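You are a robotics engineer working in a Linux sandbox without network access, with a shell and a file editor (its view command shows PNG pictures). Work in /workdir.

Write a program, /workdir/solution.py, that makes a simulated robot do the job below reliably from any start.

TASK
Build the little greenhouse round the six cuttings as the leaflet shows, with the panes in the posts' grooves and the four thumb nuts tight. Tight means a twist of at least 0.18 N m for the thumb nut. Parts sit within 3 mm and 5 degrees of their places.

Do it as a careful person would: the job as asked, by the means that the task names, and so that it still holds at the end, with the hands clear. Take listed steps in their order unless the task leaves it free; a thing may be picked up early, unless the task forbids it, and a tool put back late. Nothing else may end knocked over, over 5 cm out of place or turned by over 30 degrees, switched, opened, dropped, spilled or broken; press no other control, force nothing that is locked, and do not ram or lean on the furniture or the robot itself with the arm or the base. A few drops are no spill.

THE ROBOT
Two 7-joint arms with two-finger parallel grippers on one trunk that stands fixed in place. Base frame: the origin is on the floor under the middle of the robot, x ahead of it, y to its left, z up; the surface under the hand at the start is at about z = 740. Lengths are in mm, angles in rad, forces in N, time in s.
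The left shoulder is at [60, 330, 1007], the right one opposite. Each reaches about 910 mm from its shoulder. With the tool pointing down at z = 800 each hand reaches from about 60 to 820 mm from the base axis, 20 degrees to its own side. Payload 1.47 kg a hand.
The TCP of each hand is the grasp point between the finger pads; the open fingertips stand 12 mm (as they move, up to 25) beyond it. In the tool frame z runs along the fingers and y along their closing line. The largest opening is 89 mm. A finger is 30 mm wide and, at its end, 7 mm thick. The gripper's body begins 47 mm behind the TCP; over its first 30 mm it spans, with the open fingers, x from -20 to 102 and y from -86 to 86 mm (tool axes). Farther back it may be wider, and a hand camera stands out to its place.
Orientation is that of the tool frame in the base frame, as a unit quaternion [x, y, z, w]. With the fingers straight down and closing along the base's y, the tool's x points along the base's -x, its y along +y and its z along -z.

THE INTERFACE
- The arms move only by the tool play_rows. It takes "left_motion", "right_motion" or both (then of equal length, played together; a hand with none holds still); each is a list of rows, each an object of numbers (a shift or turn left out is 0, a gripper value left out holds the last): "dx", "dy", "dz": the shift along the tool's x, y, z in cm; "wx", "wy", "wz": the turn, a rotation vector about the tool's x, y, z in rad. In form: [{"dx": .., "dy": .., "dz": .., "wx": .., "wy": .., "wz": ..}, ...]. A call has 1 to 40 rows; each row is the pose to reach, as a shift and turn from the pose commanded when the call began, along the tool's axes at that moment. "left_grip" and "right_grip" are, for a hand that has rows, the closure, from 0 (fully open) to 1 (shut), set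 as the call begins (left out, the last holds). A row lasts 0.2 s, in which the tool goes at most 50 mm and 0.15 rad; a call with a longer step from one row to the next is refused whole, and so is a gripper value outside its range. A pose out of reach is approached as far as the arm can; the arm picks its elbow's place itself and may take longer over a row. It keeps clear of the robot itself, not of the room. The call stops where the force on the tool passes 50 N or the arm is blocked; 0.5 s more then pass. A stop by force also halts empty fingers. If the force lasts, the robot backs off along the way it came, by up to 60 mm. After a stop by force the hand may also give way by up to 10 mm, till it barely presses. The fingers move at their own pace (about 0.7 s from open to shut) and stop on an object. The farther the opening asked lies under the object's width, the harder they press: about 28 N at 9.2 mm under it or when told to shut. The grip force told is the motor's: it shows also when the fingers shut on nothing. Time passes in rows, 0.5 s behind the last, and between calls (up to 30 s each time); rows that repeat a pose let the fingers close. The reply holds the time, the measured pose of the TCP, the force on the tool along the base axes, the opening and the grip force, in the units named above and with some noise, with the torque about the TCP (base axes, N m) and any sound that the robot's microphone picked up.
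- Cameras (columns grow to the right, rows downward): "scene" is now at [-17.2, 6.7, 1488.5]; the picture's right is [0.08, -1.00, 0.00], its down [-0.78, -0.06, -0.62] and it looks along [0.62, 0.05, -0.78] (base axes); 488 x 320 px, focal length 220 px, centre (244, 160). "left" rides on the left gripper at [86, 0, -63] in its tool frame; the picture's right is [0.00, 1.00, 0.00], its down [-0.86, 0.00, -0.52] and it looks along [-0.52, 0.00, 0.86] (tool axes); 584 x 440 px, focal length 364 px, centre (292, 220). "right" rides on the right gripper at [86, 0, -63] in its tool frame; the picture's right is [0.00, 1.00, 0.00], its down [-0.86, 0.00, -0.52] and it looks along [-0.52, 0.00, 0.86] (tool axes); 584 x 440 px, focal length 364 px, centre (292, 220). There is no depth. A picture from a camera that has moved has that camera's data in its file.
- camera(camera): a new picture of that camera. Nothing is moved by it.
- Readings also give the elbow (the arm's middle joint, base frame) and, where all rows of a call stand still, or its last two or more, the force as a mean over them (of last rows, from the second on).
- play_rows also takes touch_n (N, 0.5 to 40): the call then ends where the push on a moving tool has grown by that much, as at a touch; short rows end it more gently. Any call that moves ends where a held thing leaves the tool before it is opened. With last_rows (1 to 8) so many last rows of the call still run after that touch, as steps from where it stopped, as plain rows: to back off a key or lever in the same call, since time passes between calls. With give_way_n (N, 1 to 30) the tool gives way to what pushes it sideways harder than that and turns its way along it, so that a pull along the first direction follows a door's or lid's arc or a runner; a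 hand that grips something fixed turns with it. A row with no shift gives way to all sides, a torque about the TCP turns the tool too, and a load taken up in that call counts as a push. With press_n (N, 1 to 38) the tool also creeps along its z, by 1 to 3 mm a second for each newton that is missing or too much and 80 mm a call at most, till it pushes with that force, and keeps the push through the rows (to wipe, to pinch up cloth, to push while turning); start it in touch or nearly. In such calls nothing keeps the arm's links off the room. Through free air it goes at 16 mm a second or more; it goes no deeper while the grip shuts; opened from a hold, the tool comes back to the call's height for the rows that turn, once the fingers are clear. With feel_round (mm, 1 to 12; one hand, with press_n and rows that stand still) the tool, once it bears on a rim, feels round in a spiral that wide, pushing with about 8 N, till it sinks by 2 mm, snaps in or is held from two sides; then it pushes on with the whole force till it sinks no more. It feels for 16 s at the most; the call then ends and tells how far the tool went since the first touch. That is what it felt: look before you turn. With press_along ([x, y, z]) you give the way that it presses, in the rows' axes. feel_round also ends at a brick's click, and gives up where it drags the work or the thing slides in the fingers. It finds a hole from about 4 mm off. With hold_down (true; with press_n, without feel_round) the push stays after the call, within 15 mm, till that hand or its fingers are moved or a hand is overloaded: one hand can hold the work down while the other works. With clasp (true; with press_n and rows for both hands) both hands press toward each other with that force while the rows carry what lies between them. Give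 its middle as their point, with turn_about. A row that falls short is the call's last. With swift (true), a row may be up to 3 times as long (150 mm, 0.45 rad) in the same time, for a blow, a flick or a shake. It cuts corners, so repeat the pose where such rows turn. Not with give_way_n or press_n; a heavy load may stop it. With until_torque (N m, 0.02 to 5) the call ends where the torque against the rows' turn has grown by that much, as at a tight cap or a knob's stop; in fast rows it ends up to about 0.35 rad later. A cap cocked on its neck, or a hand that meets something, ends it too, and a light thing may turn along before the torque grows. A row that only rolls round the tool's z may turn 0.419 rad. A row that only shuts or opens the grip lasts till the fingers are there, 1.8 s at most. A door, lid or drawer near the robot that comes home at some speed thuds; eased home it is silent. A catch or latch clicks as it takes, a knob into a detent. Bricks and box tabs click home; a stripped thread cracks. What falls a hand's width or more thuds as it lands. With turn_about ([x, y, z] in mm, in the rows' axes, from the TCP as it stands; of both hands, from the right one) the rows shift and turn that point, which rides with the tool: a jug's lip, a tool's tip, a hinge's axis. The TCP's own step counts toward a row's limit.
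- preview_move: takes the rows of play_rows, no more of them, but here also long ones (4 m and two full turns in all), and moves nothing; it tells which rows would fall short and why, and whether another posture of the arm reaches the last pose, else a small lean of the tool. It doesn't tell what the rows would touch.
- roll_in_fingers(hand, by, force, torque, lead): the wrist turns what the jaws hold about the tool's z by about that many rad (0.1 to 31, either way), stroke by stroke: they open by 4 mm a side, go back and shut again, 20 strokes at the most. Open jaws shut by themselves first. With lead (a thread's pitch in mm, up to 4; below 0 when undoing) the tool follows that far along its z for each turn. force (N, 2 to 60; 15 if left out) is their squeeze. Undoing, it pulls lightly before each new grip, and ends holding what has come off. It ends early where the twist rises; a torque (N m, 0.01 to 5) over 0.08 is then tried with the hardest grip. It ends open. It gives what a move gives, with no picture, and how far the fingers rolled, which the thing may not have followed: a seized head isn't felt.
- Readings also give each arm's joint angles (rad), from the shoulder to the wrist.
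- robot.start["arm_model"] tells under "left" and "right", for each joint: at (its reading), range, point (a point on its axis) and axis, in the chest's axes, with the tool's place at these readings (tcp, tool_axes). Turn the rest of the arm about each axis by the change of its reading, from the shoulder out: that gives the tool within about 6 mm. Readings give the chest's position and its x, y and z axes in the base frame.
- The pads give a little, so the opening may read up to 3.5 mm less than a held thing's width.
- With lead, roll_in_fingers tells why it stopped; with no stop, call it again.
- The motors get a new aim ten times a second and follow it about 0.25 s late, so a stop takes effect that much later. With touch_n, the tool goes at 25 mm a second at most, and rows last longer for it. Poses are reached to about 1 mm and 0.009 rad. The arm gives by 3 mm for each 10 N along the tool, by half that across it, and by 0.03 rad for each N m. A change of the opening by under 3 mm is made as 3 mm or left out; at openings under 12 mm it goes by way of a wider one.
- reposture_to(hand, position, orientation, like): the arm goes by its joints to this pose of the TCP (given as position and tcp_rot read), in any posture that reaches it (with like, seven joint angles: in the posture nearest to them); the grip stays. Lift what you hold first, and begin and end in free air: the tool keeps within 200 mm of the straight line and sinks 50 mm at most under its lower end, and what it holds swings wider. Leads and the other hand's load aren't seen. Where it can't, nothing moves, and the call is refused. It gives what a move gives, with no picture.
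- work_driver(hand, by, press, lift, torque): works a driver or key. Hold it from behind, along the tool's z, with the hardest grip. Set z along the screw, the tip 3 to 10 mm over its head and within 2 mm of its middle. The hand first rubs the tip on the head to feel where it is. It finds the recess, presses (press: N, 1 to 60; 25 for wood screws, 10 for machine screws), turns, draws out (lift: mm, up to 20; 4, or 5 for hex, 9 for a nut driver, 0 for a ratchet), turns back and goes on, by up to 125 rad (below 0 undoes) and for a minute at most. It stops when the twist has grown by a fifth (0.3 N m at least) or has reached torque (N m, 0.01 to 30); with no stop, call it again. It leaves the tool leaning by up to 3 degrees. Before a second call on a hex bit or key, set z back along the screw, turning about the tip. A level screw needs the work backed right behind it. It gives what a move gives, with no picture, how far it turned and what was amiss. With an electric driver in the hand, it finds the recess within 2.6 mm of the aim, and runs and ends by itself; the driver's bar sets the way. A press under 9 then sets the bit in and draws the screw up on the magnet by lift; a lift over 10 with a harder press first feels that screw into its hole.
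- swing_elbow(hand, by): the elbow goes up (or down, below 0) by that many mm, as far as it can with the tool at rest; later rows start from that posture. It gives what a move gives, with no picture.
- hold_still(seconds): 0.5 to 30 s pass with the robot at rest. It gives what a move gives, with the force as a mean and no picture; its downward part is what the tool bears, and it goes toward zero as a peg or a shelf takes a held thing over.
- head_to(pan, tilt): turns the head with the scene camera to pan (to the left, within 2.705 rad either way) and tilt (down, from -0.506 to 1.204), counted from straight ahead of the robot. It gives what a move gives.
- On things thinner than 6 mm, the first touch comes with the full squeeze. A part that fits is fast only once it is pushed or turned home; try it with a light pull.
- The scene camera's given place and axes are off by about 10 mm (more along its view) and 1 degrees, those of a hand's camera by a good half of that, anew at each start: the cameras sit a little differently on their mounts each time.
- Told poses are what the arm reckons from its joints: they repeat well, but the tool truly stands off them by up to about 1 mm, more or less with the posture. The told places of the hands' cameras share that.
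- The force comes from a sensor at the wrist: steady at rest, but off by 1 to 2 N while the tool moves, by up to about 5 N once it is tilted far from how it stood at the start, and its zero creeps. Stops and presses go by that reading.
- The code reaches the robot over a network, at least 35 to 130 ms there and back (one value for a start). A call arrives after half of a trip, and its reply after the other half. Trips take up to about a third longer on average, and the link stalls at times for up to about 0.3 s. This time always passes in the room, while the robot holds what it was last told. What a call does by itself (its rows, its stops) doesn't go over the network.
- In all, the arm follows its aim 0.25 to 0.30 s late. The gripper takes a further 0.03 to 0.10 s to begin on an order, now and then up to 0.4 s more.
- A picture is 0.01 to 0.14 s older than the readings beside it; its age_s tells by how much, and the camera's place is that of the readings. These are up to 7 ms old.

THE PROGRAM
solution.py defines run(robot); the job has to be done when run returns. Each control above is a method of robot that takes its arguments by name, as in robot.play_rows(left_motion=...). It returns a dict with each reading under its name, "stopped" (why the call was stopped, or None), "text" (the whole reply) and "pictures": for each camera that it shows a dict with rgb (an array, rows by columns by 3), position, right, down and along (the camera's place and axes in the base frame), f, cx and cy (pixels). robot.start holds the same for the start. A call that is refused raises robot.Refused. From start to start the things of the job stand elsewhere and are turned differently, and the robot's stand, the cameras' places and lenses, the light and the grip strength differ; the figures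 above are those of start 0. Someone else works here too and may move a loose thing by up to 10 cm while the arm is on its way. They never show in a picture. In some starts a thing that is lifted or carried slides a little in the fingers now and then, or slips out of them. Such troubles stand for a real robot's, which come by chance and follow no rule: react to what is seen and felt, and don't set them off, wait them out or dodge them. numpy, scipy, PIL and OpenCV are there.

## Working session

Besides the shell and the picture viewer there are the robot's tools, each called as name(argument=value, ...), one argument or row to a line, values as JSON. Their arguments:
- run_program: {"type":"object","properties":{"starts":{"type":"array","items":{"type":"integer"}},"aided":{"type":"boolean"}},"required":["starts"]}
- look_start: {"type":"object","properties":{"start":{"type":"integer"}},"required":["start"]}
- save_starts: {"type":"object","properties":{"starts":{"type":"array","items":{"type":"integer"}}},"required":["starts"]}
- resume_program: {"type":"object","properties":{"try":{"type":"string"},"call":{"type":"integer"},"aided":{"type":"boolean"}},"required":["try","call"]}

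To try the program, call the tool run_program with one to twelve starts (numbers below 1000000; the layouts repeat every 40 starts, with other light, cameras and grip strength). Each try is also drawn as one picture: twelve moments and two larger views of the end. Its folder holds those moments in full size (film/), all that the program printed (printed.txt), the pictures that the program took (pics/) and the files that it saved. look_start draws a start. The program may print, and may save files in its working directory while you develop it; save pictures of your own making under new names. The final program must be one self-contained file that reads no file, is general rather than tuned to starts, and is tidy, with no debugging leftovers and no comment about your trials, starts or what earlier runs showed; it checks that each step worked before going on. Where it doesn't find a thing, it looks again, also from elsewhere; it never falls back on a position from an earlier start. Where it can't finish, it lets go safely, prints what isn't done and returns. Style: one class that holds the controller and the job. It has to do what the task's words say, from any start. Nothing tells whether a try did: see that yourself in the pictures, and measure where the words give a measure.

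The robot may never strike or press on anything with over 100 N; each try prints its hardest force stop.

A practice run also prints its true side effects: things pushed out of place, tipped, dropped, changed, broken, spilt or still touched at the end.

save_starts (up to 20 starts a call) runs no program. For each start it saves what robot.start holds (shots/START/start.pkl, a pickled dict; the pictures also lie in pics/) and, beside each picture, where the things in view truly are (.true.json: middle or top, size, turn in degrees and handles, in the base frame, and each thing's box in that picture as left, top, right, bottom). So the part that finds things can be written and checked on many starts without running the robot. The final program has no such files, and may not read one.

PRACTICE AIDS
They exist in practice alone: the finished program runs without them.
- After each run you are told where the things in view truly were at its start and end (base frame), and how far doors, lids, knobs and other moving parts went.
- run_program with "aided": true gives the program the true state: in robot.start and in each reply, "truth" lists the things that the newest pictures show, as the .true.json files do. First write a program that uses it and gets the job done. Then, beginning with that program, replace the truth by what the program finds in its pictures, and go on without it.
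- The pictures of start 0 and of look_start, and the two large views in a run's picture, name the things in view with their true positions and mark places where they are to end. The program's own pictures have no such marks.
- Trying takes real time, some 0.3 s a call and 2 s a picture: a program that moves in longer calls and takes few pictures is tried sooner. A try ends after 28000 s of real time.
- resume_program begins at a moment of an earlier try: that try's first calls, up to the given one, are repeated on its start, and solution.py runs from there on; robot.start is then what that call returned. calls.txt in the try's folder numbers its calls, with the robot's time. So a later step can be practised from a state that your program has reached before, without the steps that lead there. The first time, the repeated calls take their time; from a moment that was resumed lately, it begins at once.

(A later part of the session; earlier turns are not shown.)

```bash
cd /workdir; grep -n "SETBACK\|short \[" runs/050_start308/log.txt | cut -c1-200; echo; awk '$1>=270 && $1<=330' runs/050_start308/log.txt | cut -c1-260 | grep -v "measure\|add\|base " | head -70
```

```text
120:158 298s SETBACK a cutting is not where it was
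154:213 403s SETBACK a cutting is not where it was
169:261 500s  short [421.24 -204.5 859.2] [0. 0. -1.] [0.02 -1. -0.] [71.59 62.21 -32.78] [-0.12 45.85 33.16] [39.65 -40.32 83.89] [-81.42 -39.48 148.22 104.22 -52.02 39.3 -62.91] clock: 499.9 left_po
170:262 501s SETBACK the left hand did not arrive (out of reach)
171:264 503s  short [330. 500. 1080.] [0. 0. -1.] [1. 0. 0.] [247.06 84.07 -32.2] [45.5 705.3 254.1] [77.72 -1.44 161.72] [-81.42 -39.48 148.22 104.22 -52.02 39.3 -62.91] clock: 502.7 left_position: [
172:267 505s  short [330. 500. 1080.] [0. 0. -1.] [1. 0. 0.] [247.06 84.07 -32.2] [45.5 705.3 254.1] [77.72 -1.44 161.72] [-81.42 -39.48 148.22 104.22 -52.02 39.3 -62.91] clock: 505.4 left_position: [
174:270 508s  short [421.24 -204.5 859.2] [0. 0. -1.] [1. 0.02 0.] [71.59 62.21 57.22] [-45.85 -0.12 33.16] [-77.53 0.64 -161.94] [-81.42 -39.48 148.22 104.22 -52.02 39.3 -62.91] clock: 508.5 left_pos
175:271 509s SETBACK the left hand did not arrive (out of reach)
176:273 511s  short [330. 500. 1080.] [0. 0. -1.] [1. 0. 0.] [247.06 84.07 -32.2] [45.5 705.3 254.1] [77.72 -1.44 161.72] [-81.42 -39.48 148.22 104.22 -52.02 39.3 -62.91] clock: 511.2 left_position: [
177:276 514s  short [330. 500. 1080.] [0. 0. -1.] [1. 0. 0.] [247.06 84.07 -32.2] [45.5 705.3 254.1] [77.72 -1.44 161.72] [-81.42 -39.48 148.22 104.22 -52.02 39.3 -62.91] clock: 514.0 left_position: [
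179:279 517s  short [330. 500. 1080.] [0. 0. -1.] [1. 0. 0.] [247.06 84.07 -32.2] [45.5 705.3 254.1] [77.72 -1.44 161.72] [-81.42 -39.48 148.22 104.22 -52.02 39.3 -62.91] clock: 517.1 left_position: [
180:280 518s SETBACK the left hand did not arrive (out of reach)
181:282 520s  short [330. 500. 1080.] [0. 0. -1.] [1. 0. 0.] [247.06 84.07 -32.2] [45.5 705.3 254.1] [77.72 -1.44 161.72] [-81.42 -39.48 148.22 104.22 -52.02 39.3 -62.91] clock: 519.9 left_position: [
182:285 523s  short [330. 500. 1080.] [0. 0. -1.] [1. 0. 0.] [247.06 84.07 -32.2] [45.5 705.3 254.1] [77.72 -1.44 161.72] [-81.42 -39.48 148.22 104.22 -52.02 39.3 -62.91] clock: 522.6 left_position: [
184:288 526s  short [330. 500. 1080.] [0. 0. -1.] [1. 0. 0.] [247.06 84.07 -32.2] [45.5 705.3 254.1] [77.72 -1.44 161.72] [-81.42 -39.48 148.22 104.22 -52.02 39.3 -62.91] clock: 525.6 left_position: [
185:289 526s SETBACK the left hand did not arrive (out of reach)
186:291 528s  short [330. 500. 1080.] [0. 0. -1.] [1. 0. 0.] [247.06 84.07 -32.2] [45.5 705.3 254.1] [77.72 -1.44 161.72] [-81.42 -39.48 148.22 104.22 -52.02 39.3 -62.91] clock: 528.4 left_position: [
187:294 531s  short [330. 500. 1080.] [0. 0. -1.] [1. 0. 0.] [247.06 84.07 -32.2] [45.5 705.3 254.1] [77.72 -1.44 161.72] [-81.42 -39.48 148.22 104.22 -52.02 39.3 -62.91] clock: 531.1 left_position: [
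189:297 534s  short [330. 500. 1080.] [0. 0. -1.] [1. 0. 0.] [247.06 84.07 -32.2] [45.5 705.3 254.1] [77.72 -1.44 161.72] [-81.42 -39.48 148.22 104.22 -52.02 39.3 -62.91] clock: 534.3 left_position: [
190:298 535s SETBACK the left hand did not arrive (out of reach)
191:300 537s  short [330. 500. 1080.] [0. 0. -1.] [1. 0. 0.] [247.06 84.07 -32.2] [45.5 705.3 254.1] [77.72 -1.44 161.72] [-81.42 -39.48 148.22 104.22 -52.02 39.3 -62.91] clock: 537.1 left_position: [
192:303 540s  short [330. 500. 1080.] [0. 0. -1.] [1. 0. 0.] [247.06 84.07 -32.2] [45.5 705.3 254.1] [77.72 -1.44 161.72] [-81.42 -39.48 148.22 104.22 -52.02 39.3 -62.91] clock: 539.8 left_position: [
336:452 738s SETBACK a post does not go into its seat
505:681 1136s SETBACK a long pane does not go home

270 508s  short [421.24 -204.5 859.2] [0. 0. -1.] [1. 0.02 0.] [71.59 62.21 57.22] [-45.85 -0.12 33.16] [-77.53 0.64 -161.94] [-81.42 -39.48 148.22 104.22 -52.02 39.3 -62.91] clock: 508.5 left_position: [375.5, -205.3, 825.9] left_tcp_rot: [-0.005, 0.901, 0.00
271 509s SETBACK the left hand did not arrive (out of reach)
273 511s  short [330. 500. 1080.] [0. 0. -1.] [1. 0. 0.] [247.06 84.07 -32.2] [45.5 705.3 254.1] [77.72 -1.44 161.72] [-81.42 -39.48 148.22 104.22 -52.02 39.3 -62.91] clock: 511.2 left_position: [375.5, -205.3, 825.9] left_tcp_rot: [-0.005, 0.901, 0.008, 0.433
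276 514s  short [330. 500. 1080.] [0. 0. -1.] [1. 0. 0.] [247.06 84.07 -32.2] [45.5 705.3 254.1] [77.72 -1.44 161.72] [-81.42 -39.48 148.22 104.22 -52.02 39.3 -62.91] clock: 514.0 left_position: [375.5, -205.3, 825.9] left_tcp_rot: [-0.005, 0.901, 0.008, 0.433
277 515s move cutting right seat lean 0 3.53 0.90 [-144.8 -270.29 -0.34] 0.17 [30.95 58.03 12.88]
279 517s  short [330. 500. 1080.] [0. 0. -1.] [1. 0. 0.] [247.06 84.07 -32.2] [45.5 705.3 254.1] [77.72 -1.44 161.72] [-81.42 -39.48 148.22 104.22 -52.02 39.3 -62.91] clock: 517.1 left_position: [375.5, -205.3, 825.9] left_tcp_rot: [-0.005, 0.901, 0.008, 0.433
280 518s SETBACK the left hand did not arrive (out of reach)
282 520s  short [330. 500. 1080.] [0. 0. -1.] [1. 0. 0.] [247.06 84.07 -32.2] [45.5 705.3 254.1] [77.72 -1.44 161.72] [-81.42 -39.48 148.22 104.22 -52.02 39.3 -62.91] clock: 519.9 left_position: [375.5, -205.3, 825.9] left_tcp_rot: [-0.005, 0.901, 0.008, 0.433
285 523s  short [330. 500. 1080.] [0. 0. -1.] [1. 0. 0.] [247.06 84.07 -32.2] [45.5 705.3 254.1] [77.72 -1.44 161.72] [-81.42 -39.48 148.22 104.22 -52.02 39.3 -62.91] clock: 522.6 left_position: [375.5, -205.3, 825.9] left_tcp_rot: [-0.005, 0.901, 0.008, 0.433
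286 524s move cutting right seat lean 0 3.66 0.90 [-144.8 -270.29 -0.34] 0.17 [30.95 58.03 12.88]
288 526s  short [330. 500. 1080.] [0. 0. -1.] [1. 0. 0.] [247.06 84.07 -32.2] [45.5 705.3 254.1] [77.72 -1.44 161.72] [-81.42 -39.48 148.22 104.22 -52.02 39.3 -62.91] clock: 525.6 left_position: [375.5, -205.3, 825.9] left_tcp_rot: [-0.005, 0.901, 0.008, 0.433
289 526s SETBACK the left hand did not arrive (out of reach)
291 528s  short [330. 500. 1080.] [0. 0. -1.] [1. 0. 0.] [247.06 84.07 -32.2] [45.5 705.3 254.1] [77.72 -1.44 161.72] [-81.42 -39.48 148.22 104.22 -52.02 39.3 -62.91] clock: 528.4 left_position: [375.5, -205.3, 825.9] left_tcp_rot: [-0.005, 0.901, 0.008, 0.433
294 531s  short [330. 500. 1080.] [0. 0. -1.] [1. 0. 0.] [247.06 84.07 -32.2] [45.5 705.3 254.1] [77.72 -1.44 161.72] [-81.42 -39.48 148.22 104.22 -52.02 39.3 -62.91] clock: 531.1 left_position: [375.5, -205.3, 825.9] left_tcp_rot: [-0.005, 0.901, 0.008, 0.433
295 532s move cutting right seat lean 0 4.19 0.90 [-144.8 -270.29 -0.34] 0.17 [30.95 58.03 12.88]
297 534s  short [330. 500. 1080.] [0. 0. -1.] [1. 0. 0.] [247.06 84.07 -32.2] [45.5 705.3 254.1] [77.72 -1.44 161.72] [-81.42 -39.48 148.22 104.22 -52.02 39.3 -62.91] clock: 534.3 left_position: [375.5, -205.3, 825.9] left_tcp_rot: [-0.005, 0.901, 0.008, 0.433
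298 535s SETBACK the left hand did not arrive (out of reach)
300 537s  short [330. 500. 1080.] [0. 0. -1.] [1. 0. 0.] [247.06 84.07 -32.2] [45.5 705.3 254.1] [77.72 -1.44 161.72] [-81.42 -39.48 148.22 104.22 -52.02 39.3 -62.91] clock: 537.1 left_position: [375.5, -205.3, 825.9] left_tcp_rot: [-0.005, 0.901, 0.008, 0.433
303 540s  short [330. 500. 1080.] [0. 0. -1.] [1. 0. 0.] [247.06 84.07 -32.2] [45.5 705.3 254.1] [77.72 -1.44 161.72] [-81.42 -39.48 148.22 104.22 -52.02 39.3 -62.91] clock: 539.8 left_position: [375.5, -205.3, 825.9] left_tcp_rot: [-0.005, 0.901, 0.008, 0.433
304 541s move cutting left seat lean 0 4.42 0.90 [-144.8 -270.29 -0.34] 0.17 [30.95 58.03 12.88]
311 550s  shut 45.60 [0.41 0. 1.11] [0.0, 0.4, 0.8]
312 550s  route low 23 harm 78 [16 16 56 76 126 126 126 91]
315 559s  grip cutting 0.48 [-0.16 -0.06 -0.] [-0.33 0.12 -0.05]
315 559s  off [-0.58 0.83 62.09] [-0.17 -0.34 -0.14]
317 561s  grip cutting 0.55 [-0.16 -0.08 0.24] [-0.04 -0.26 -0.11]
317 561s  off [-0.34 -0.19 12.29] [-0.45 0.05 -0.01]
319 565s  enter None 6.69 [0.5, 0.3, 0.2]
320 566s  touched None -0.39 [-1.1, 0.9, 5.7]
321 568s  press 0 0 -0.19 [-0.7 0.3 0.2] [-0.1, 0.7, 1.4]
324 571s  confirm cutting 0.67 [0.26 -0.59 0.57] [-0.02 -0.13 -0.1] err [0.9 0.4 0.7] yaw 0 tilt 0/0
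324 571s == stage 2 done; cpu 31
324 571s move thumb nut right park 0 lean 5 3.68 1.50 [22.39 -163.19 -0.5] 0.01 [-89.36 -213.5 0.03]
325 576s  unwind left [-78.38 -38.79 31.8 126.22 19.42 88.18 -53.23]
```

```bash
cd /workdir; sed -n 250,308p runs/050_start308/calls.txt | cut -c1-220; awk '$1>=250 && $1<=310' runs/050_start308/joints.txt | cut -c1-200 | head -64; sed -n 169p runs/050_start308/log.txt; cat src/z_dev.py | sed -n 1,100p
```

```text
250 481.6 s play_rows
251 481.7 s camera
252 483.5 s play_rows
253 489.4 s play_rows
254 491.5 s play_rows
255 491.6 s camera
256 492.8 s play_rows
257 494.9 s play_rows
258 496.2 s play_rows
259 497.9 s play_rows
260 498.0 s camera
261 499.9 s play_rows
262 500.8 s play_rows
263 501.8 s play_rows
264 502.7 s play_rows
265 503.6 s play_rows
266 504.5 s play_rows
267 505.4 s play_rows
268 506.3 s play_rows
269 507.6 s play_rows
270 508.5 s play_rows
271 509.4 s play_rows
272 510.4 s play_rows
273 511.2 s play_rows
274 512.1 s play_rows
275 513.1 s play_rows
276 514.0 s play_rows
277 514.9 s play_rows
278 516.2 s play_rows
279 517.1 s play_rows
280 518.0 s play_rows
281 519.0 s play_rows
282 519.9 s play_rows
283 520.8 s play_rows
284 521.7 s play_rows
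285 522.6 s play_rows
286 523.5 s play_rows
287 524.7 s play_rows
288 525.6 s play_rows
289 526.5 s play_rows
290 527.5 s play_rows
291 528.4 s play_rows
292 529.2 s play_rows
293 530.2 s play_rows
294 531.1 s play_rows
295 532.2 s play_rows
296 533.4 s play_rows
297 534.3 s play_rows
298 535.2 s play_rows
299 536.2 s play_rows
300 537.1 s play_rows
301 538.0 s play_rows
302 538.9 s play_rows
303 539.8 s play_rows
304 540.7 s play_rows
305 543.6 s play_rows
306 543.7 s camera
307 545.0 s play_rows
308 547.7 s play_rows
250 left [ 384. -203.  784.] [-74. -48. 134. 106.   5.  24.  67.] [  29.   85. 1174.]
252 left [ 383. -203.  799.] [-73. -47. 133. 106.   5.  26.  67.] [  27.   91. 1181.]
253 left [ 427. -207.  823.] [-87. -42. 146. 101. -45.  32. -43.] [  77.   99. 1194.]
254 left [ 408. -205.  814.] [-86. -42. 149. 102. -53.  35. -63.] [  73.  100. 1196.]
256 left [ 408. -205.  809.] [-86. -43. 149. 101. -53.  36. -63.] [  70.   96. 1190.]
257 left [ 408. -205.  799.] [-86. -45. 149. 101. -53.  35. -62.] [  70.   91. 1184.]
258 left [ 408. -205.  799.] [-86. -45. 149. 101. -53.  35. -62.] [  70.   91. 1184.]
259 left [ 376. -205.  824.] [-81. -40. 148. 104. -52.  39. -63.] [  54.  107. 1204.]
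261 left [ 376. -205.  826.] [-81. -39. 148. 104. -52.  39. -63.] [  54.  107. 1205.]
262 left [ 376. -205.  826.] [-81. -39. 148. 104. -52.  39. -63.] [  54.  107. 1205.]
263 left [ 376. -205.  826.] [-81. -39. 148. 104. -52.  39. -63.] [  54.  107. 1205.]
264 left [ 376. -205.  826.] [-81. -39. 148. 104. -52.  39. -63.] [  54.  107. 1205.]
265 left [ 376. -205.  826.] [-81. -39. 148. 104. -52.  39. -63.] [  54.  107. 1205.]
266 left [ 375. -205.  826.] [-81. -39. 148. 104. -52.  39. -63.] [  54.  107. 1205.]
267 left [ 376. -205.  826.] [-81. -39. 148. 104. -52.  39. -63.] [  54.  107. 1205.]
268 left [ 376. -205.  826.] [-81. -39. 148. 104. -52.  39. -63.] [  54.  107. 1205.]
269 left [ 376. -205.  826.] [-81. -39. 148. 104. -52.  39. -63.] [  54.  107. 1205.]
270 left [ 376. -205.  826.] [-81. -39. 148. 104. -52.  39. -63.] [  54.  107. 1205.]
271 left [ 376. -205.  826.] [-81. -39. 148. 104. -52.  39. -63.] [  54.  107. 1205.]
272 left [ 376. -205.  826.] [-81. -39. 148. 104. -52.  39. -63.] [  54.  107. 1205.]
273 left [ 376. -205.  826.] [-81. -39. 148. 104. -52.  39. -63.] [  54.  107. 1205.]
274 left [ 376. -205.  826.] [-81. -39. 148. 104. -52.  39. -63.] [  54.  107. 1205.]
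275 left [ 376. -205.  826.] [-81. -39. 148. 104. -52.  39. -63.] [  54.  107. 1205.]
276 left [ 376. -205.  826.] [-81. -39. 148. 104. -52.  39. -63.] [  54.  107. 1205.]
277 left [ 376. -205.  826.] [-81. -39. 148. 104. -52.  39. -63.] [  54.  107. 1205.]
278 left [ 376. -205.  826.] [-81. -39. 148. 104. -52.  39. -63.] [  54.  107. 1205.]
279 left [ 376. -205.  826.] [-81. -39. 148. 104. -52.  39. -63.] [  54.  107. 1205.]
280 left [ 376. -205.  826.] [-81. -39. 148. 104. -52.  39. -63.] [  54.  107. 1205.]
281 left [ 376. -205.  826.] [-81. -39. 148. 104. -52.  39. -63.] [  54.  107. 1205.]
282 left [ 376. -205.  826.] [-81. -39. 148. 104. -52.  39. -63.] [  54.  107. 1205.]
283 left [ 376. -205.  826.] [-81. -39. 148. 104. -52.  39. -63.] [  54.  107. 1205.]
284 left [ 376. -205.  826.] [-81. -39. 148. 104. -52.  39. -63.] [  54.  107. 1205.]
285 left [ 376. -205.  826.] [-81. -39. 148. 104. -52.  39. -63.] [  54.  107. 1205.]
286 left [ 376. -205.  826.] [-81. -39. 148. 104. -52.  39. -63.] [  54.  107. 1205.]
287 left [ 376. -205.  826.] [-81. -39. 148. 104. -52.  39. -63.] [  54.  107. 1205.]
288 left [ 376. -205.  826.] [-81. -39. 148. 104. -52.  39. -63.] [  54.  107. 1205.]
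289 left [ 376. -205.  826.] [-81. -39. 148. 104. -52.  39. -63.] [  54.  107. 1205.]
290 left [ 376. -205.  826.] [-81. -39. 148. 104. -52.  39. -63.] [  54.  107. 1205.]
291 left [ 376. -205.  826.] [-81. -39. 148. 104. -52.  39. -63.] [  54.  107. 1205.]
292 left [ 376. -205.  826.] [-81. -39. 148. 104. -52.  39. -63.] [  54.  107. 1205.]
293 left [ 376. -205.  826.] [-81. -39. 148. 104. -52.  39. -63.] [  54.  107. 1205.]
294 left [ 376. -205.  826.] [-81. -39. 148. 104. -52.  39. -63.] [  54.  107. 1205.]
295 left [ 376. -205.  826.] [-81. -39. 148. 104. -52.  39. -63.] [  54.  107. 1205.]
296 left [ 376. -205.  826.] [-81. -39. 148. 104. -52.  39. -63.] [  54.  107. 1205.]
297 left [ 376. -205.  826.] [-81. -39. 148. 104. -52.  39. -63.] [  54.  107. 1205.]
298 left [ 376. -205.  826.] [-81. -39. 148. 104. -52.  39. -63.] [  54.  107. 1205.]
299 left [ 376. -205.  826.] [-81. -39. 148. 104. -52.  39. -63.] [  54.  107. 1205.]
300 left [ 376. -205.  826.] [-81. -39. 148. 104. -52.  39. -63.] [  54.  107. 1205.]
301 left [ 376. -205.  826.] [-81. -39. 148. 104. -52.  39. -63.] [  54.  107. 1205.]
302 left [ 376. -205.  826.] [-81. -39. 148. 104. -52.  39. -63.] [  54.  107. 1205.]
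303 left [ 376. -205.  826.] [-81. -39. 148. 104. -52.  39. -63.] [  54.  107. 1205.]
304 left [ 376. -205.  826.] [-81. -39. 148. 104. -52.  39. -63.] [  54.  107. 1205.]
305 left [ 422. -204.  859.] [-111.  -42.  160.   77.   14.   63. -131.] [ 158.  119. 1192.]
307 left [ 418. -205.  848.] [-108.  -43.  157.   78.   18.   62. -133.] [ 151.  113. 1189.]
308 left [ 419. -204.  804.] [-103.  -48.  151.   80.   25.   58. -137.] [ 142.   94. 1169.]
310 left [ 419. -204.  803.] [-103.  -48.  151.   80.   25.   58. -137.] [ 142.   94. 1169.]
261 500s  short [421.24 -204.5 859.2] [0. 0. -1.] [0.02 -1. -0.] [71.59 62.21 -32.78] [-0.12 45.85 33.16] [39.65 -40.32 83.89] [-81.42 -39.48 148.22 104.22 -52.02 39.3 -62.91] clock: 499.9 left_position: [375.5, -205.3, 825.9] left_tcp_rot: [-0.005, 0.901, 0.008, 0.433] left_wrist_force: [0.0, 0.6, 0.5] left_wrist_torque: [-0.03, 0.02, -0.07] left_grip_width: 59.6 left_grip


# ======== development only
import pickle, os, time, re
np.set_printoptions(linewidth=220, suppress=True, precision=2)
DEV = SimpleNamespace(file=None, truth=[], calls=0, pics=0, draw=True, job=None, max_setbacks=3, cheat=True, drop=None, drop_at=None, rng=np.random.default_rng(5), setbacks=0)


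def log(*words):
    text = ' '.join('%.2f' % w if isinstance(w, float) else str(w) for w in words)
    text = re.sub(r'stopped in row (\d+) \(\w+ hand\): the force on the tool changed[^\[]*?(line[^\[]*?)?(?= -?\d|$| \[)', r'touch@\1', text)
    text = re.sub(r' +', ' ', text).replace('[ ', '[').replace(' ]', ']')
    if DEV.file is None:
        print(text)
    else:
        DEV.file.write('%d %.0fs %s\n' % (DEV.calls, DEV.job.now.get('clock', 0), text)); DEV.file.flush()


class Proxy:
    def __init__(self, robot):
        self.r, self.start, self.Refused = robot, robot.start, robot.Refused

    def __getattr__(self, name):
        def call(**k):
            DEV.calls += 1
            out = getattr(self.r, name)(**k)
            DEV.pics += len(out.get('pictures') or {})
            if name != 'camera':
                with open('joints.txt', 'a') as f:
                    for h in SIDES:
                        if h + '_motion' in k or k.get('hand') == h:
                            f.write('%d %s %s %s %s\n' % (DEV.calls, h, np.round(out[h + '_position']), np.round(np.degrees(out[h + '_joint angles'])), np.round(out[h + '_elbow'])))
            if out.get('truth'):
                DEV.truth = out['truth']
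            if out.get('stopped') and 'touch_n' not in k:
                log('    stop', name, out['stopped'])
            if out.get('sound'):
                log('    sound', out['sound'])
            return out
        return call


def dev_error(self, sort, T):
    c = carry(T, [0, 0, {'cutting': 42, 'roof': 16}.get(sort.name, sort.top / 2)])
    near = [t for t in DEV.truth if sort.name in t['name']]
    if not near:
        return ''
    t = min(near, key=lambda t: norm(c - t['centre']))
    period = {'cutting': 90, 'post': 360, 'thumb nut': 1}.get(sort.name, 180)
    yaw = wrap(bearing(T[:3, 0]) + (90 if sort is ROOF else 0) - t['yaw'], period)
    return 'err %s yaw %.0f tilt %.0f/%.0f' % (np.round(c - t['centre'], 1), yaw, tilt_of(T), t['tilt']) if norm(c - t['centre']) < 40 else 'err far'


def dev_draw(self, tag, view, items):
    if not DEV.draw:
        return
    im = np.clip(view.image, 0, 255).astype('u1').copy()
    for edges, T in items:
        P, _, _, s = facing(view.pose[:3, 3], edges, T)
        for u in project(view, P[s])[0]:
            if abs(u).max() < 3000:
                cv2.circle(im, tuple(np.round(u * 16).astype(int).tolist()), 9, (255, 0, 0), -1, cv2.LINE_AA, 4)
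    cv2.imwrite('o%03d_%s.jpg' % (DEV.calls, tag), im[:, :, ::-1], [cv2.IMWRITE_JPEG_QUALITY, 90])


def light(view):
    return SimpleNamespace(**{**vars(view), 'slopes': None, 'image': view.image.astype(np.float16)})


def dev_study(self, sort, place, views):
    pickle.dump((sort.name, place, [light(v) for v in views], DEV.truth, self.blockers()), open('study%03d.pkl' % DEV.calls, 'wb'))


def dev_setback(self, trouble):
    DEV.setbacks += 1
    if DEV.setbacks > DEV.max_setbacks or str(trouble).endswith(('was not found', 'next part')) and DEV.setbacks > 0 and getattr(DEV, 'last', 0) == str(trouble):
        raise RuntimeError('too many: %s' % trouble)
    DEV.last = str(trouble)
    if 0:
        raise RuntimeError('too many: %s' % trouble)


def dev_refind(self):
    for part in [p for p in self.parts if p.lost and DEV.truth]:
        k = part.kind
        others = [carry(self.pose(p), [0, 0, {'cutting': 42, 'roof': 16}.get(k.name, k.top / 2)]) for p in self.parts if p.kind is k and p is not part]
        near = [t for t in DEV.truth if k.name in t['name'] and all(norm(c - t['centre']) > 12 for c in others) and norm((t['centre'] - part.pose[:3, 3])[:2]) < 200]
        log('TRUE', [(t['centre'], t['yaw'], t['tilt']) for t in near])


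def dev_view(self, hand, view):
    with open('views.pkl', 'ab') as f:
        part = self.held[hand]
        pickle.dump(dict(n=DEV.calls, hand=hand, pose=view.pose, tool=view.tool, balance=self.balance[hand], w=self.now[hand + '_grip_width'], base=self.base, truth=DEV.truth,
                         held=part and (part.kind.name, part.in_hand),
                         parts=[(p.kind.name, self.pose(p), p.seat is not None) for p in self.parts]), f)


def dev_route(self, hand, start, goal, way, poses, things):
    part = self.held[hand]
```

```bash
cd /workdir; awk '$1>=425 && $1<=470' runs/050_start308/log.txt | cut -c1-170 | head -60; echo ....; awk '$1>=631 && $1<=720' runs/050_start308/log.txt | cut -c1-200 | head -90
```

```text
425 713s  enter touch@5 -1.22 [0.1, 0.3, 1.1]
427 714s  grip post 0.68 [-0.01 0.03 0.] [0.03 0.01 -0.01]
427 714s  base 0.32 [-0.01 -0.01 -0.04] [567.94 63.93 750.01] -1.09
427 714s  off [-2.53 -0.91 126.66] [-0.05 -0.22 0.25]
429 716s  grip post 0.68 [0.11 -0.02 -0.08] [-0.01 -0.07 0.06]
429 716s  base 0.32 [-0.02 -0.01 0.01] [567.92 63.92 750.02] -1.08
429 716s  off [0.52 0.36 125.05] [-0.05 -0.3 -0.33]
431 719s  enter touch@4 -1.30 [0.2, 0.1, 0.6]
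433 720s  grip post 0.66 [0.03 -0. -0.03] [0. -0.01 0.05]
433 720s  base 0.32 [0.02 0. -0.] [567.95 63.92 750.02] -1.09
433 720s  off [2.11 2.2 126.76] [-0.07 0.18 0.14]
435 721s  grip post 0.66 [-0.11 0.02 0.1] [0.02 0.04 -0.02]
435 721s  base 0.32 [-0.01 0.03 0.01] [567.94 63.95 750.03] -1.09
435 721s  off [-0.03 -0.05 124.27] [-0.09 0.22 0.16]
437 724s  enter touch@5 -1.23 [0.3, 0.0, 0.4]
439 726s  grip post 0.67 [0. -0.02 -0.01] [-0.01 -0. -0.01]
439 726s  base 0.32 [0.01 -0.01 0.01] [567.95 63.94 750.04] -1.08
439 726s  off [-1.94 -0.11 126.66] [-0.07 0.22 0.17]
441 727s  grip post 0.68 [-0.02 0. 0.03] [0. 0.01 0.02]
441 727s  base 0.32 [-0.01 0.02 0.] [567.95 63.96 750.04] -1.08
441 727s  off [0.34 -0.13 124.17] [-0.09 0.21 0.14]
443 730s  enter touch@4 -1.01 [0.0, 0.0, 0.5]
445 731s  grip post 0.67 [0.01 0.01 -0.01] [0. 0. -0.01]
445 731s  base 0.32 [0.01 0.04 0.08] [567.96 63.99 750.13] -1.09
445 731s  off [1.27 -2.29 126.54] [-0.08 0.24 0.17]
447 732s  grip post 0.67 [0.1 -0.02 -0.07] [-0. -0.05 0.09]
447 732s  base 0.32 [0.02 -0.06 -0.06] [567.98 63.94 750.07] -1.08
447 732s  off [1.05 0.16 124.08] [-0.08 0.14 0.06]
449 734s  grip post 0.66 [0. 0.01 -0.] [0.01 0.02 0.04]
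449 734s  base 0.33 [-0.05 -0.01 -0.07] [567.93 63.92 750.] -1.08
449 734s  off [-0.4 -0.17 125.54] [-0.08 0.18 0.03]
451 737s  enter touch@4 -1.30 [0.2, 0.1, 0.7]
452 738s SETBACK a post does not go into its seat
452 738s  route low 16 harm 34 [166 156 81 36 16 16]
455 744s  grip post 0.77 [-0.02 -0.04 -0.03] [-0.01 0. 0.03]
455 744s  off [0.59 0.86 16.69] [0.03 -0.23 0.12]
457 747s  parked 0.13
463 755s  base 0.65 [3.11 -4.87 0.22] [571.04 59.05 750.22] -3.57
463 755s TRUE [([582.0, 272.0, 799.0], -180.0, 0)]
....
631 1037s  base 0.68 [-0.23 -0.13 0.1] [569.6 58.09 747.47] -3.39
631 1037s  confirm short pane 0.70 [0. -0.02 0.38] [0.34 -0.23 -0.15] err [-1.3 -0.4 -1.1] yaw 0 tilt 0/0
631 1037s move long pane right seat lean 0 1.68 0.73 [70.38 -292.67 0.78] 0.07 [-74.87 4.43 23.53]
635 1043s  base 0.67 [0.1 0.11 0.44] [569.7 58.2 747.91] -3.41
640 1052s  measure long pane 0.71 0.81 False [-0.21 -0.76 -0.56] err [-0.2 -0.4 -1.3] yaw 0 tilt 0/0
643 1056s  measure long pane 0.72 0.77 False [-0. 0.04 -0.04] err [-0.2 -0.3 -1.4] yaw 0 tilt 0/0
644 1058s  shut 2.80 [-0.09 0.15 -0.71] [-0.5, 0.4, 0.5]
645 1058s  route low 21 harm 103 [56 86 136 146 146 156 166]
648 1067s  grip long pane 0.26 [0. -0.07 -0.] [-0.45 0. -0.06]
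648 1067s  end -40 -20 0 0 0.7626977 [3. 0. 1.] 0.20
649 1068s  probe 0 0 0 5000
650 1068s  base 0.66 [-0.09 0.01 -0.03] [569.6 58.21 747.89] -3.38
650 1068s  groove 0.79 [0.35 0.31 0.06]
650 1068s  groove 0.72 [0.03 -0.07 -0.04]
650 1068s  off [-0.57 -0.34 126.37] [-0.19 0.23 0.03]
652 1070s  base 0.67 [0.06 -0.05 0.04] [569.67 58.16 747.92] -3.38
652 1070s  groove 0.80 [0.03 0.21 0.13]
652 1070s  groove 0.71 [-0.08 -0.14 -0.04]
652 1070s  off [-0.22 0.15 104.74] [-0.19 0.21 0.04]
662 1084s  enter free
663 1089s  touched touch@21 17.12 [0.4, 0.4, 0.3]
664 1091s  press 0 0 17.30 [0. -0.1 0.1] [-0.1, -0.3, 2.5]
665 1093s  touched touch@4 17.16 [-0.1, 0.7, 0.9]
666 1095s  press 0 0 16.96 [-0.5 0. -0.2] [-0.3, -0.2, 3.0]
667 1100s  press 2 0 16.97 [0. 0. 0.] [-0.6, 0.4, 2.0]
668 1101s  touched touch@3 17.16 [0.0, 0.5, 1.1]
669 1103s  press 0 0 16.86 [-1.1 -0.1 -0.3] [0.2, 0.5, 2.5]
670 1108s  press 0 1.50 17.09 [0.4 -0.2 0.3] [-0.4, 0.3, 1.9]
671 1109s  touched touch@4 17.29 [0.0, 0.2, 0.6]
672 1111s  press 0 0 17.36 [-0.9 0.1 0.] [-0.2, 0.2, 2.9]
673 1116s  press 1 0.50 17.50 [0.2 -0.2 0.1] [0.1, 0.7, 2.9]
674 1118s  touched touch@4 17.74 [-0.3, 0.7, 0.7]
675 1120s  press 0 0 17.74 [0. 0. 0.] [-0.1, 0.2, 2.7]
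676 1125s  press 0 2.50 18.33 [-0.7 0.5 0.7] [0.1, 1.4, 1.0]
677 1126s  touched touch@3 18.05 [-0.1, 0.6, 0.8]
678 1128s  press 0 0 17.99 [-0.9 -0.1 -0.1] [-0.2, 0.6, 2.4]
679 1133s  press 3 0 18.20 [-0.2 -0.4 0.1] [0.0, 0.1, 0.6]
680 1134s  touched touch@4 17.92 [-0.5, 0.8, 0.8]
681 1136s  press 0 0 18.06 [-0.1 -0.5 0.1] [0.2, 0.1, 2.7]
681 1136s SETBACK a long pane does not go home
681 1136s  route low 20 harm 85 [146 146 146 146 136 86 56]
683 1142s  stop play_rows stopped in row 22 (right hand): the force on the tool passed its limit at 50 N (the readings are from after the stop); the commanded pose is now the measured one
684 1147s  off [-0.09 0.26 43.05] [-0.1 -0.08 -0.14]
686 1150s  parked 17.62
688 1151s  off [0.06 0.24 22.08] [-0.1 -0.07 -0.14]
690 1155s  parked 17.76
692 1156s  off [-0.89 -0.47 22.15] [-0.11 -0.09 -0.15]
694 1160s  parked 17.56
696 1161s  off [1.6 -0.32 22.05] [-0.1 -0.08 -0.15]
698 1165s  parked 17.66
700 1166s  off [-0.95 -1.17 21.99] [-0.1 -0.06 -0.14]
702 1170s  parked 17.76
704 1170s  off [-0.08 1.35 22.24] [-0.09 -0.09 -0.12]
706 1174s  parked 17.96
708 1175s  off [-2.08 -0.39 22.14] [-0.09 -0.09 -0.16]
710 1179s  parked 17.86
712 1180s  off [3.9 -0.5 22.05] [-0.09 -0.08 -0.16]
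714 1184s  parked 18.06
716 1185s  off [-3.44 -0.43 21.98] [-0.09 -0.07 -0.14]
718 1189s  parked 17.66
720 1190s  off [1.74 1.52 22.19] [-0.11 -0.06 -0.15]
```

```bash
cd /workdir; cat m.py; ls runs/050_start308/o6[4-9]*; python3 m.py 50:308 o640 o643 o650 o652 o684 o688; awk '$1>=324 && $1<=425' runs/050_start308/log.txt | cut -c1-150 | grep -v "grip\|off\|measure\|route" | head -50; awk '$1>=720 && $1<=800' runs/050_start308/log.txt | cut -c1-150 | grep -v "off\|parked" | head -30
```

```text
import sys,glob,cv2,numpy as np
run=glob.glob('/workdir/runs/%03d_*%s'%(int(sys.argv[1].split(':')[0]),sys.argv[1].split(':')[1] if ':' in sys.argv[1] else ''))[0]; ims=[]
for a in sys.argv[2:]:
    f=(sorted(glob.glob(run+'/o%03d_*.jpg'%int(a[1:]))) if a[0]=='o' else [])or sorted(glob.glob(run+'/pics/%03d_*.png'%int(a.lstrip('o'))))
    if not f: f=[min(glob.glob(run+'/o*.jpg'),key=lambda p:abs(int(p.split('/')[-1][1:].split('_')[0])-int(a[1:])))] if a[0]=='o' else [min(glob.glob(run+'/pics/*.png'),key=lambda p:abs(int(p.split('/')[-1].split('_')[0])-int(a)))]
    im=cv2.imread(f[0]); im=cv2.resize(im,(584,440)); cv2.putText(im,a,(4,16),0,.55,(0,255,255),2); ims.append(im)
c=3 if len(ims)!=4 else 2
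while len(ims)%c and len(ims)>c: ims.append(0*ims[0])
cv2.imwrite('/workdir/v/a.png',np.vstack([np.hstack(ims[i:i+c]) for i in range(0,len(ims),c)]))
runs/050_start308/o640_measure.jpg
runs/050_start308/o643_measure.jpg
runs/050_start308/o650_hover.jpg
runs/050_start308/o652_hover.jpg
runs/050_start308/o684_hover.jpg
runs/050_start308/o688_hover.jpg
runs/050_start308/o692_hover.jpg
runs/050_start308/o696_hover.jpg
324 571s  base 0.67 [-0.11 0.18 0.08] [565.79 66.12 748.97] 0.12
324 571s  confirm cutting 0.67 [0.26 -0.59 0.57] [-0.02 -0.13 -0.1] err [0.9 0.4 0.7] yaw 0 tilt 0/0
324 571s == stage 2 done; cpu 31
324 571s move thumb nut right park 0 lean 5 3.68 1.50 [22.39 -163.19 -0.5] 0.01 [-89.36 -213.5 0.03]
325 576s  unwind left [-78.38 -38.79 31.8 126.22 19.42 88.18 -53.23]
335 593s  shut 26.80 [0.69 -0.79 -0.99] [0.1, 0.4, -0.1]
341 601s  parked -0.42
344 604s move post left seat lean 0 0.85 0.00 [-135.59 403.88 0.11] 0.04 [-74.78 -103.16 17.03]
345 608s  unwind right [-133.1 58.1 135.68 123.47 -37.7 102.62 10.2]
353 621s  shut 24.00 [-0.82 -0.37 0.58] [0.4, 0.6, 1.0]
358 634s  base 0.63 [0.16 -0.48 0.92] [565.95 65.64 749.89] -0.01
360 636s  base 0.67 [0.31 0.12 0.65] [566.25 65.76 750.53] -0.01
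361 638s  enter None 7.43 [0.0, 0.6, 0.4]
362 645s  touched None 0.37 [-1.4, 2.2, 7.7]
363 647s  press 0 0 0.37 [0.1 0. 0.] [-0.2, 0.8, 3.0]
366 650s  base 0.71 [0.17 0.14 -0.25] [566.42 65.9 750.28] 0.04
366 650s  confirm post 0.81 [-1.34 -0.33 -0.73] [-0.12 0.26 0.05] err [0.6 0.4 0.5] yaw 0 tilt 0/0
366 650s move post left seat lean 0 0.84 0.00 [-135.62 342.39 -0.51] 0.18 [74.93 103.05 15.72]
373 660s  shut 24.00 [-1.11 -0.05 0.12] [-0.1, 0.5, 0.8]
377 669s  base 0.70 [1.32 -1.99 -0.49] [567.74 63.91 749.79] -1.15
379 670s  base 0.43 [0.05 -0.04 -0.06] [567.78 63.87 749.73] -1.11
381 672s  base 0.36 [0.06 0. 0.11] [567.85 63.87 749.84] -1.09
383 673s  base 0.32 [0.07 0.02 0.11] [567.92 63.89 749.95] -1.07
384 675s  enter touch@4 -1.13 [0.4, 0.2, 1.0]
386 676s  base 0.32 [0.03 0.01 0.05] [567.95 63.91 750.] -1.06
388 678s  base 0.32 [0. 0. -0.04] [567.95 63.91 749.96] -1.08
390 680s  enter touch@4 -1.16 [0.0, 0.5, 0.8]
392 682s  base 0.33 [-0.03 -0.03 -0.03] [567.92 63.89 749.94] -1.08
394 683s  base 0.32 [0. 0.05 0.06] [567.92 63.94 750.] -1.08
395 685s  enter touch@4 -1.11 [0.3, 0.6, 0.8]
397 686s  base 0.32 [-0.01 -0.02 0.06] [567.92 63.92 750.05] -1.07
399 687s  base 0.32 [0.01 0.03 -0.] [567.93 63.95 750.05] -1.09
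401 690s  enter touch@5 -1.13 [0.3, 0.2, 0.8]
403 692s  base 0.32 [0. -0.02 -0.03] [567.93 63.93 750.02] -1.08
405 693s  base 0.32 [0. 0.02 0.01] [567.94 63.95 750.03] -1.08
407 696s  enter touch@5 -1.19 [0.3, 0.5, 0.8]
409 697s  base 0.33 [-0. -0.02 -0.01] [567.94 63.92 750.01] -1.08
411 699s  base 0.32 [-0.02 -0.01 -0.03] [567.92 63.92 749.99] -1.08
413 702s  enter touch@5 -1.38 [0.2, 0.3, 0.8]
415 703s  base 0.32 [0.03 0.03 0.07] [567.95 63.94 750.05] -1.09
417 704s  base 0.32 [-0.01 -0.02 -0.] [567.94 63.93 750.05] -1.08
419 708s  enter touch@5 -1.07 [0.0, 0.3, 1.1]
421 709s  base 0.31 [0.01 0.04 0.05] [567.95 63.97 750.1] -1.08
423 710s  base 0.32 [-0. -0.03 -0.06] [567.95 63.94 750.04] -1.09
425 713s  enter touch@5 -1.22 [0.1, 0.3, 1.1]
738 1217s  base 0.67 [1.4 0.98 1.81] [571.07 59.14 749.73] -3.36
738 1217s TRUE [([550.0, -237.0, 796.0], -90.0, 0)]
749 1241s  unwind right [-70.7 -35.98 27.22 125.82 15.3 87.38 -48.59]
763 1270s  study long pane 5 [-22.48 -296.39 45.02] 0.59 0.52
763 1270s  add long pane True [-21.22 -296.01 -0.73] 0.00 err [-0.2 0.1 0.] yaw -0 tilt 0/0
763 1270s move long pane right seat lean 0 1.66 0.73 [-21.22 -296.01 -0.73] 0.00 [-74.87 4.39 21.27]
767 1277s  base 0.67 [-1.53 -0.91 -1.81] [569.53 58.23 747.92] -3.39
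771 1281s  measure long pane 0.66 0.73 False [-0.2 -0.64 -1.06] err [-0.3 -0.5 -1.1] yaw -0 tilt 0/0
774 1286s  measure long pane 0.65 0.63 False [-0.23 -0.12 -0.38] err [-0.4 -0.6 -1.4] yaw -0 tilt 0/0
775 1287s  shut 2.80 [0.47 0.43 -0.04] [0.1, 0.5, 0.1]
776 1287s  route low 17 harm 95 [56 86 136 166 166 149]
779 1295s  grip long pane 0.67 [-0. 0.15 -0.] [0.22 -0. -0.01]
779 1295s  end -40 -40 0 0 0.691815 [-0.5 -0. 1.] 0.20
780 1297s  probe 0 0 0 5000
781 1297s  base 0.66 [-0.03 -0.09 -0.03] [569.51 58.14 747.89] -3.35
781 1297s  groove 0.72 [-0.06 -0.42 -0.14]
781 1297s  groove 0.81 [0.23 0.02 -0.04]
783 1299s  base 0.66 [-0.02 0.05 0.] [569.49 58.19 747.9] -3.33
783 1299s  groove 0.70 [-0.02 -0.26 -0.14]
783 1299s  groove 0.82 [0.05 0.23 -0.04]
785 1300s  base 0.65 [0.09 0.02 0.05] [569.58 58.22 747.94] -3.34
785 1300s  groove 0.70 [-0.08 -0.26 -0.13]
785 1300s  groove 0.82 [-0.02 0.24 0.07]
796 1316s  enter free
797 1322s  touched None -1.81 [-0.1, 0.0, 3.1]
798 1324s  press 0 0 -1.81 [0.1 0. 0.] [-0.1, 0.8, 0.7]
```

View /workdir/v/a.png

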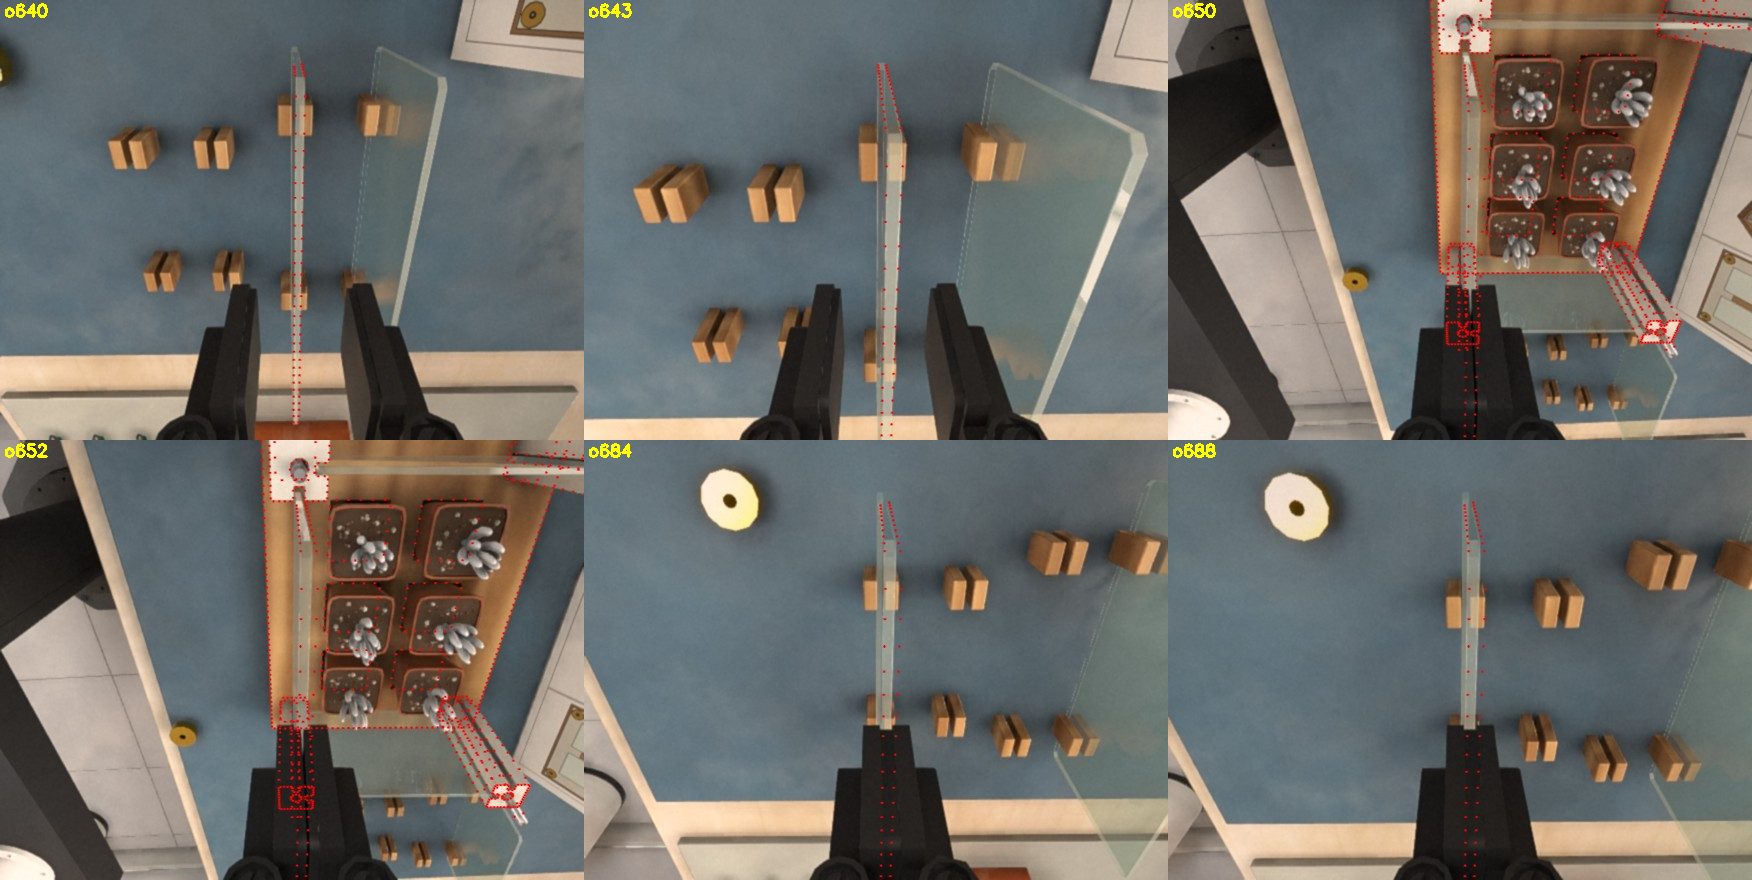

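```bash
cd /workdir; awk '$1>=366 && $1<=386' runs/050_start308/log.txt | cut -c1-170; grep -n -A32 "^def fit_held" src/c_sight.py; grep -n -A45 "^def pane_end" src/c_sight.py; python3 m.py 50:308 o377 o379 o381 o383
```

```text
366 650s  base 0.71 [0.17 0.14 -0.25] [566.42 65.9 750.28] 0.04
366 650s  confirm post 0.81 [-1.34 -0.33 -0.73] [-0.12 0.26 0.05] err [0.6 0.4 0.5] yaw 0 tilt 0/0
366 650s move post left seat lean 0 0.84 0.00 [-135.62 342.39 -0.51] 0.18 [74.93 103.05 15.72]
368 654s  measure post 0.79 0.81 False [-0.67 0.06 -0.3] err [0.1 0.3 0.5] yaw -0 tilt 0/0
371 658s  measure post 0.71 0.60 False [-0.26 0. -0.09] err [-0.1 0.4 0.4] yaw -0 tilt 0/0
373 660s  shut 24.00 [-1.11 -0.05 0.12] [-0.1, 0.5, 0.8]
374 660s  route low 25 harm 70 [16 26 36 36 16 56 106 156 158]
377 669s  grip post 0.36 [1.96 0.06 19.27] [0.72 -2.11 -0.11]
377 669s  base 0.70 [1.32 -1.99 -0.49] [567.74 63.91 749.79] -1.15
377 669s  off [3.84 -10.72 122.76] [-1.98 -1.89 1.36]
379 670s  grip post 0.66 [-1.61 -0.2 1.35] [-0.64 1.12 0.02]
379 670s  base 0.43 [0.05 -0.04 -0.06] [567.78 63.87 749.73] -1.11
379 670s  off [1. 7.78 123.53] [2.02 0.97 -0.37]
381 672s  grip post 0.67 [-0.76 -0.12 0.53] [-0.15 0.29 -0.02]
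381 672s  base 0.36 [0.06 0. 0.11] [567.85 63.87 749.84] -1.09
381 672s  off [-1.04 0.02 124.75] [-0.04 0.73 0.1]
383 673s  grip post 0.67 [-0.3 -0.03 0.23] [-0.02 0.13 -0.03]
383 673s  base 0.32 [0.07 0.02 0.11] [567.92 63.89 749.95] -1.07
383 673s  off [0.34 -0.07 124.82] [0.01 0.18 0.1]
384 675s  enter touch@4 -1.13 [0.4, 0.2, 1.0]
386 676s  grip post 0.66 [-0.04 0.03 0.02] [0.01 0.03 -0.08]
386 676s  base 0.32 [0.03 0.01 0.05] [567.95 63.91 750.] -1.06
386 676s  off [0.41 0.04 126.74] [-0.01 0.25 0.17]
118:def fit_held(view, sort, in_hand, slack):
119-    """The pose in the tool's frame at which a held part shows best, if it has slid or turned or not."""
120-    edges, fits = carried(in_hand, sort.edges), []
121-    down = -view.tool[2, :3]
122-    for drop, turn in itertools.product(range(0, SLIDE, 4) if slack[2] > 1 else (0,), (0, 5, -5) if slack[4] > 2 else (0,)):
123-        start = view.tool @ at(*(drop * down)) @ rot('y', turn)
124-        T, support = fit([view], edges, start, slack, solid(), (8, 5, 3, 2), view.tool)
125-        fits.append((support * (0.93 - 0.003 * drop if drop or turn else 1), inv(view.tool) @ T @ in_hand))
126-    return max(fits, key=lambda found: found[0])[::-1]
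127-
128-
129-def pane_end(tool, sort, in_hand):
130-    """The bottom and the top corner of the held pane's end by the camera, and the way out of that end."""
131-    side = np.sign(in_hand[0, 0])
132-    corners = [(side * (sort.solid[0, 4, 0] + 0.2), 0, z) for z in (2.5, sort.top - 2.8)]
133-    return carry(tool @ in_hand, corners), side * (tool @ in_hand)[:3, 0]
134-
135-
136-def fit_pane_end(view, sort, in_hand):
137-    """The pose in the tool's frame at which both corners of a held pane's end show best over the plain board."""
138-    corners, out = pane_end(at(), sort, in_hand)
139-    patch = np.array([along * out + across * in_hand[:3, 1] for along in (0.25, 0.5, 0.75, 1) for across in (-0.7, 0, 0.7)])
140-    points = np.array([corner + way * size * patch for corner, size in zip(corners, (2.0, 1.0)) for way in (-1, 1)])
141-    slides = np.array(list(itertools.product(np.arange(-3.5, 3.6, 0.5), np.arange(-1, 9.1, 0.5), np.arange(-9, 9.1, 0.2))))
142-    turns = Rotation.from_euler('y', slides[:, 2:], degrees=True).as_matrix()
143-    shifts = slides[:, :1] * out - slides[:, 1:2] * in_hand[:3, 2]
144-    pixels = project(view, carry(view.tool, points.reshape(-1, 3) @ turns.transpose(0, 2, 1) + shifts[:, None]))[0]
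145-    shades = sample(np.log(view.image[..., :2].sum(2) + 16), pixels).reshape(len(slides), 2, 2, -1).mean(3)
146-    steps = (shades[..., 0] - shades[..., 1]) * in_frame(view, pixels, 1).all(1)[:, None]
147-    steps = steps / np.maximum(steps.max(0), 0.03)
148-    best = np.argmax(steps.sum(1) - 0.02 * ((slides / (1.3, 4, 2.5)) ** 2).sum(1) - 0.2 * (slides[:, 1] > 1))
149-    return at(*shifts[best]) @ rot('y', slides[best, 2]) @ in_hand, steps[best].min()
150-
129:def pane_end(tool, sort, in_hand):
130-    """The bottom and the top corner of the held pane's end by the camera, and the way out of that end."""
131-    side = np.sign(in_hand[0, 0])
132-    corners = [(side * (sort.solid[0, 4, 0] + 0.2), 0, z) for z in (2.5, sort.top - 2.8)]
133-    return carry(tool @ in_hand, corners), side * (tool @ in_hand)[:3, 0]
134-
135-
136-def fit_pane_end(view, sort, in_hand):
137-    """The pose in the tool's frame at which both corners of a held pane's end show best over the plain board."""
138-    corners, out = pane_end(at(), sort, in_hand)
139-    patch = np.array([along * out + across * in_hand[:3, 1] for along in (0.25, 0.5, 0.75, 1) for across in (-0.7, 0, 0.7)])
140-    points = np.array([corner + way * size * patch for corner, size in zip(corners, (2.0, 1.0)) for way in (-1, 1)])
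141-    slides = np.array(list(itertools.product(np.arange(-3.5, 3.6, 0.5), np.arange(-1, 9.1, 0.5), np.arange(-9, 9.1, 0.2))))
142-    turns = Rotation.from_euler('y', slides[:, 2:], degrees=True).as_matrix()
143-    shifts = slides[:, :1] * out - slides[:, 1:2] * in_hand[:3, 2]
144-    pixels = project(view, carry(view.tool, points.reshape(-1, 3) @ turns.transpose(0, 2, 1) + shifts[:, None]))[0]
145-    shades = sample(np.log(view.image[..., :2].sum(2) + 16), pixels).reshape(len(slides), 2, 2, -1).mean(3)
146-    steps = (shades[..., 0] - shades[..., 1]) * in_frame(view, pixels, 1).all(1)[:, None]
147-    steps = steps / np.maximum(steps.max(0), 0.03)
148-    best = np.argmax(steps.sum(1) - 0.02 * ((slides / (1.3, 4, 2.5)) ** 2).sum(1) - 0.2 * (slides[:, 1] > 1))
149-    return at(*shifts[best]) @ rot('y', slides[best, 2]) @ in_hand, steps[best].min()
150-
151-
152-def chroma(image):
153-    """Log ratios of red to green and of green to blue."""
154-    logs = np.log(image + 8.0)
155-    return logs[..., 0] - logs[..., 1], logs[..., 1] - logs[..., 2]
156-
157-
158-def white_balance(views, base):
159-    """Gains for red, green and blue that give the board round the base its own colour."""
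160-    points = carry(base, [(x, y, 0) for x in range(-180, 140, 10) for y in range(-220, 221, 10) if abs(y) > 140 or x < -110])
161-    colours = []
162-    for view in views:
163-        pixels = project(view, points)[0]
164-        colours.append(sample(view.image, pixels[None])[0, in_frame(view, pixels)])
165-    red, yellow = np.median(chroma(np.vstack(colours)), axis=1) - BOARD_CHROMA
166-    return np.exp(1.08 * np.array([-red, 0, yellow], np.float32))
167-
168-
169-def plan_view(view, image, corner, size, pitch):
170-    """The image laid on a level plane: row i and column j lie at corner + pitch * (i, j, 0)."""
171-    camera = np.array([[view.f, 0, view.centre[0]], [0, view.f, view.centre[1]], [0, 0, 1]])
172-    plane = np.array([[0, pitch, 0], [pitch, 0, 0], corner - view.pose[:3, 3]]).T
173-    return cv2.warpPerspective(image, camera @ view.pose[:3, :3].T @ plane, (int(size[1]), int(size[0])),
174-                               flags=cv2.INTER_LINEAR | cv2.WARP_INVERSE_MAP)
```

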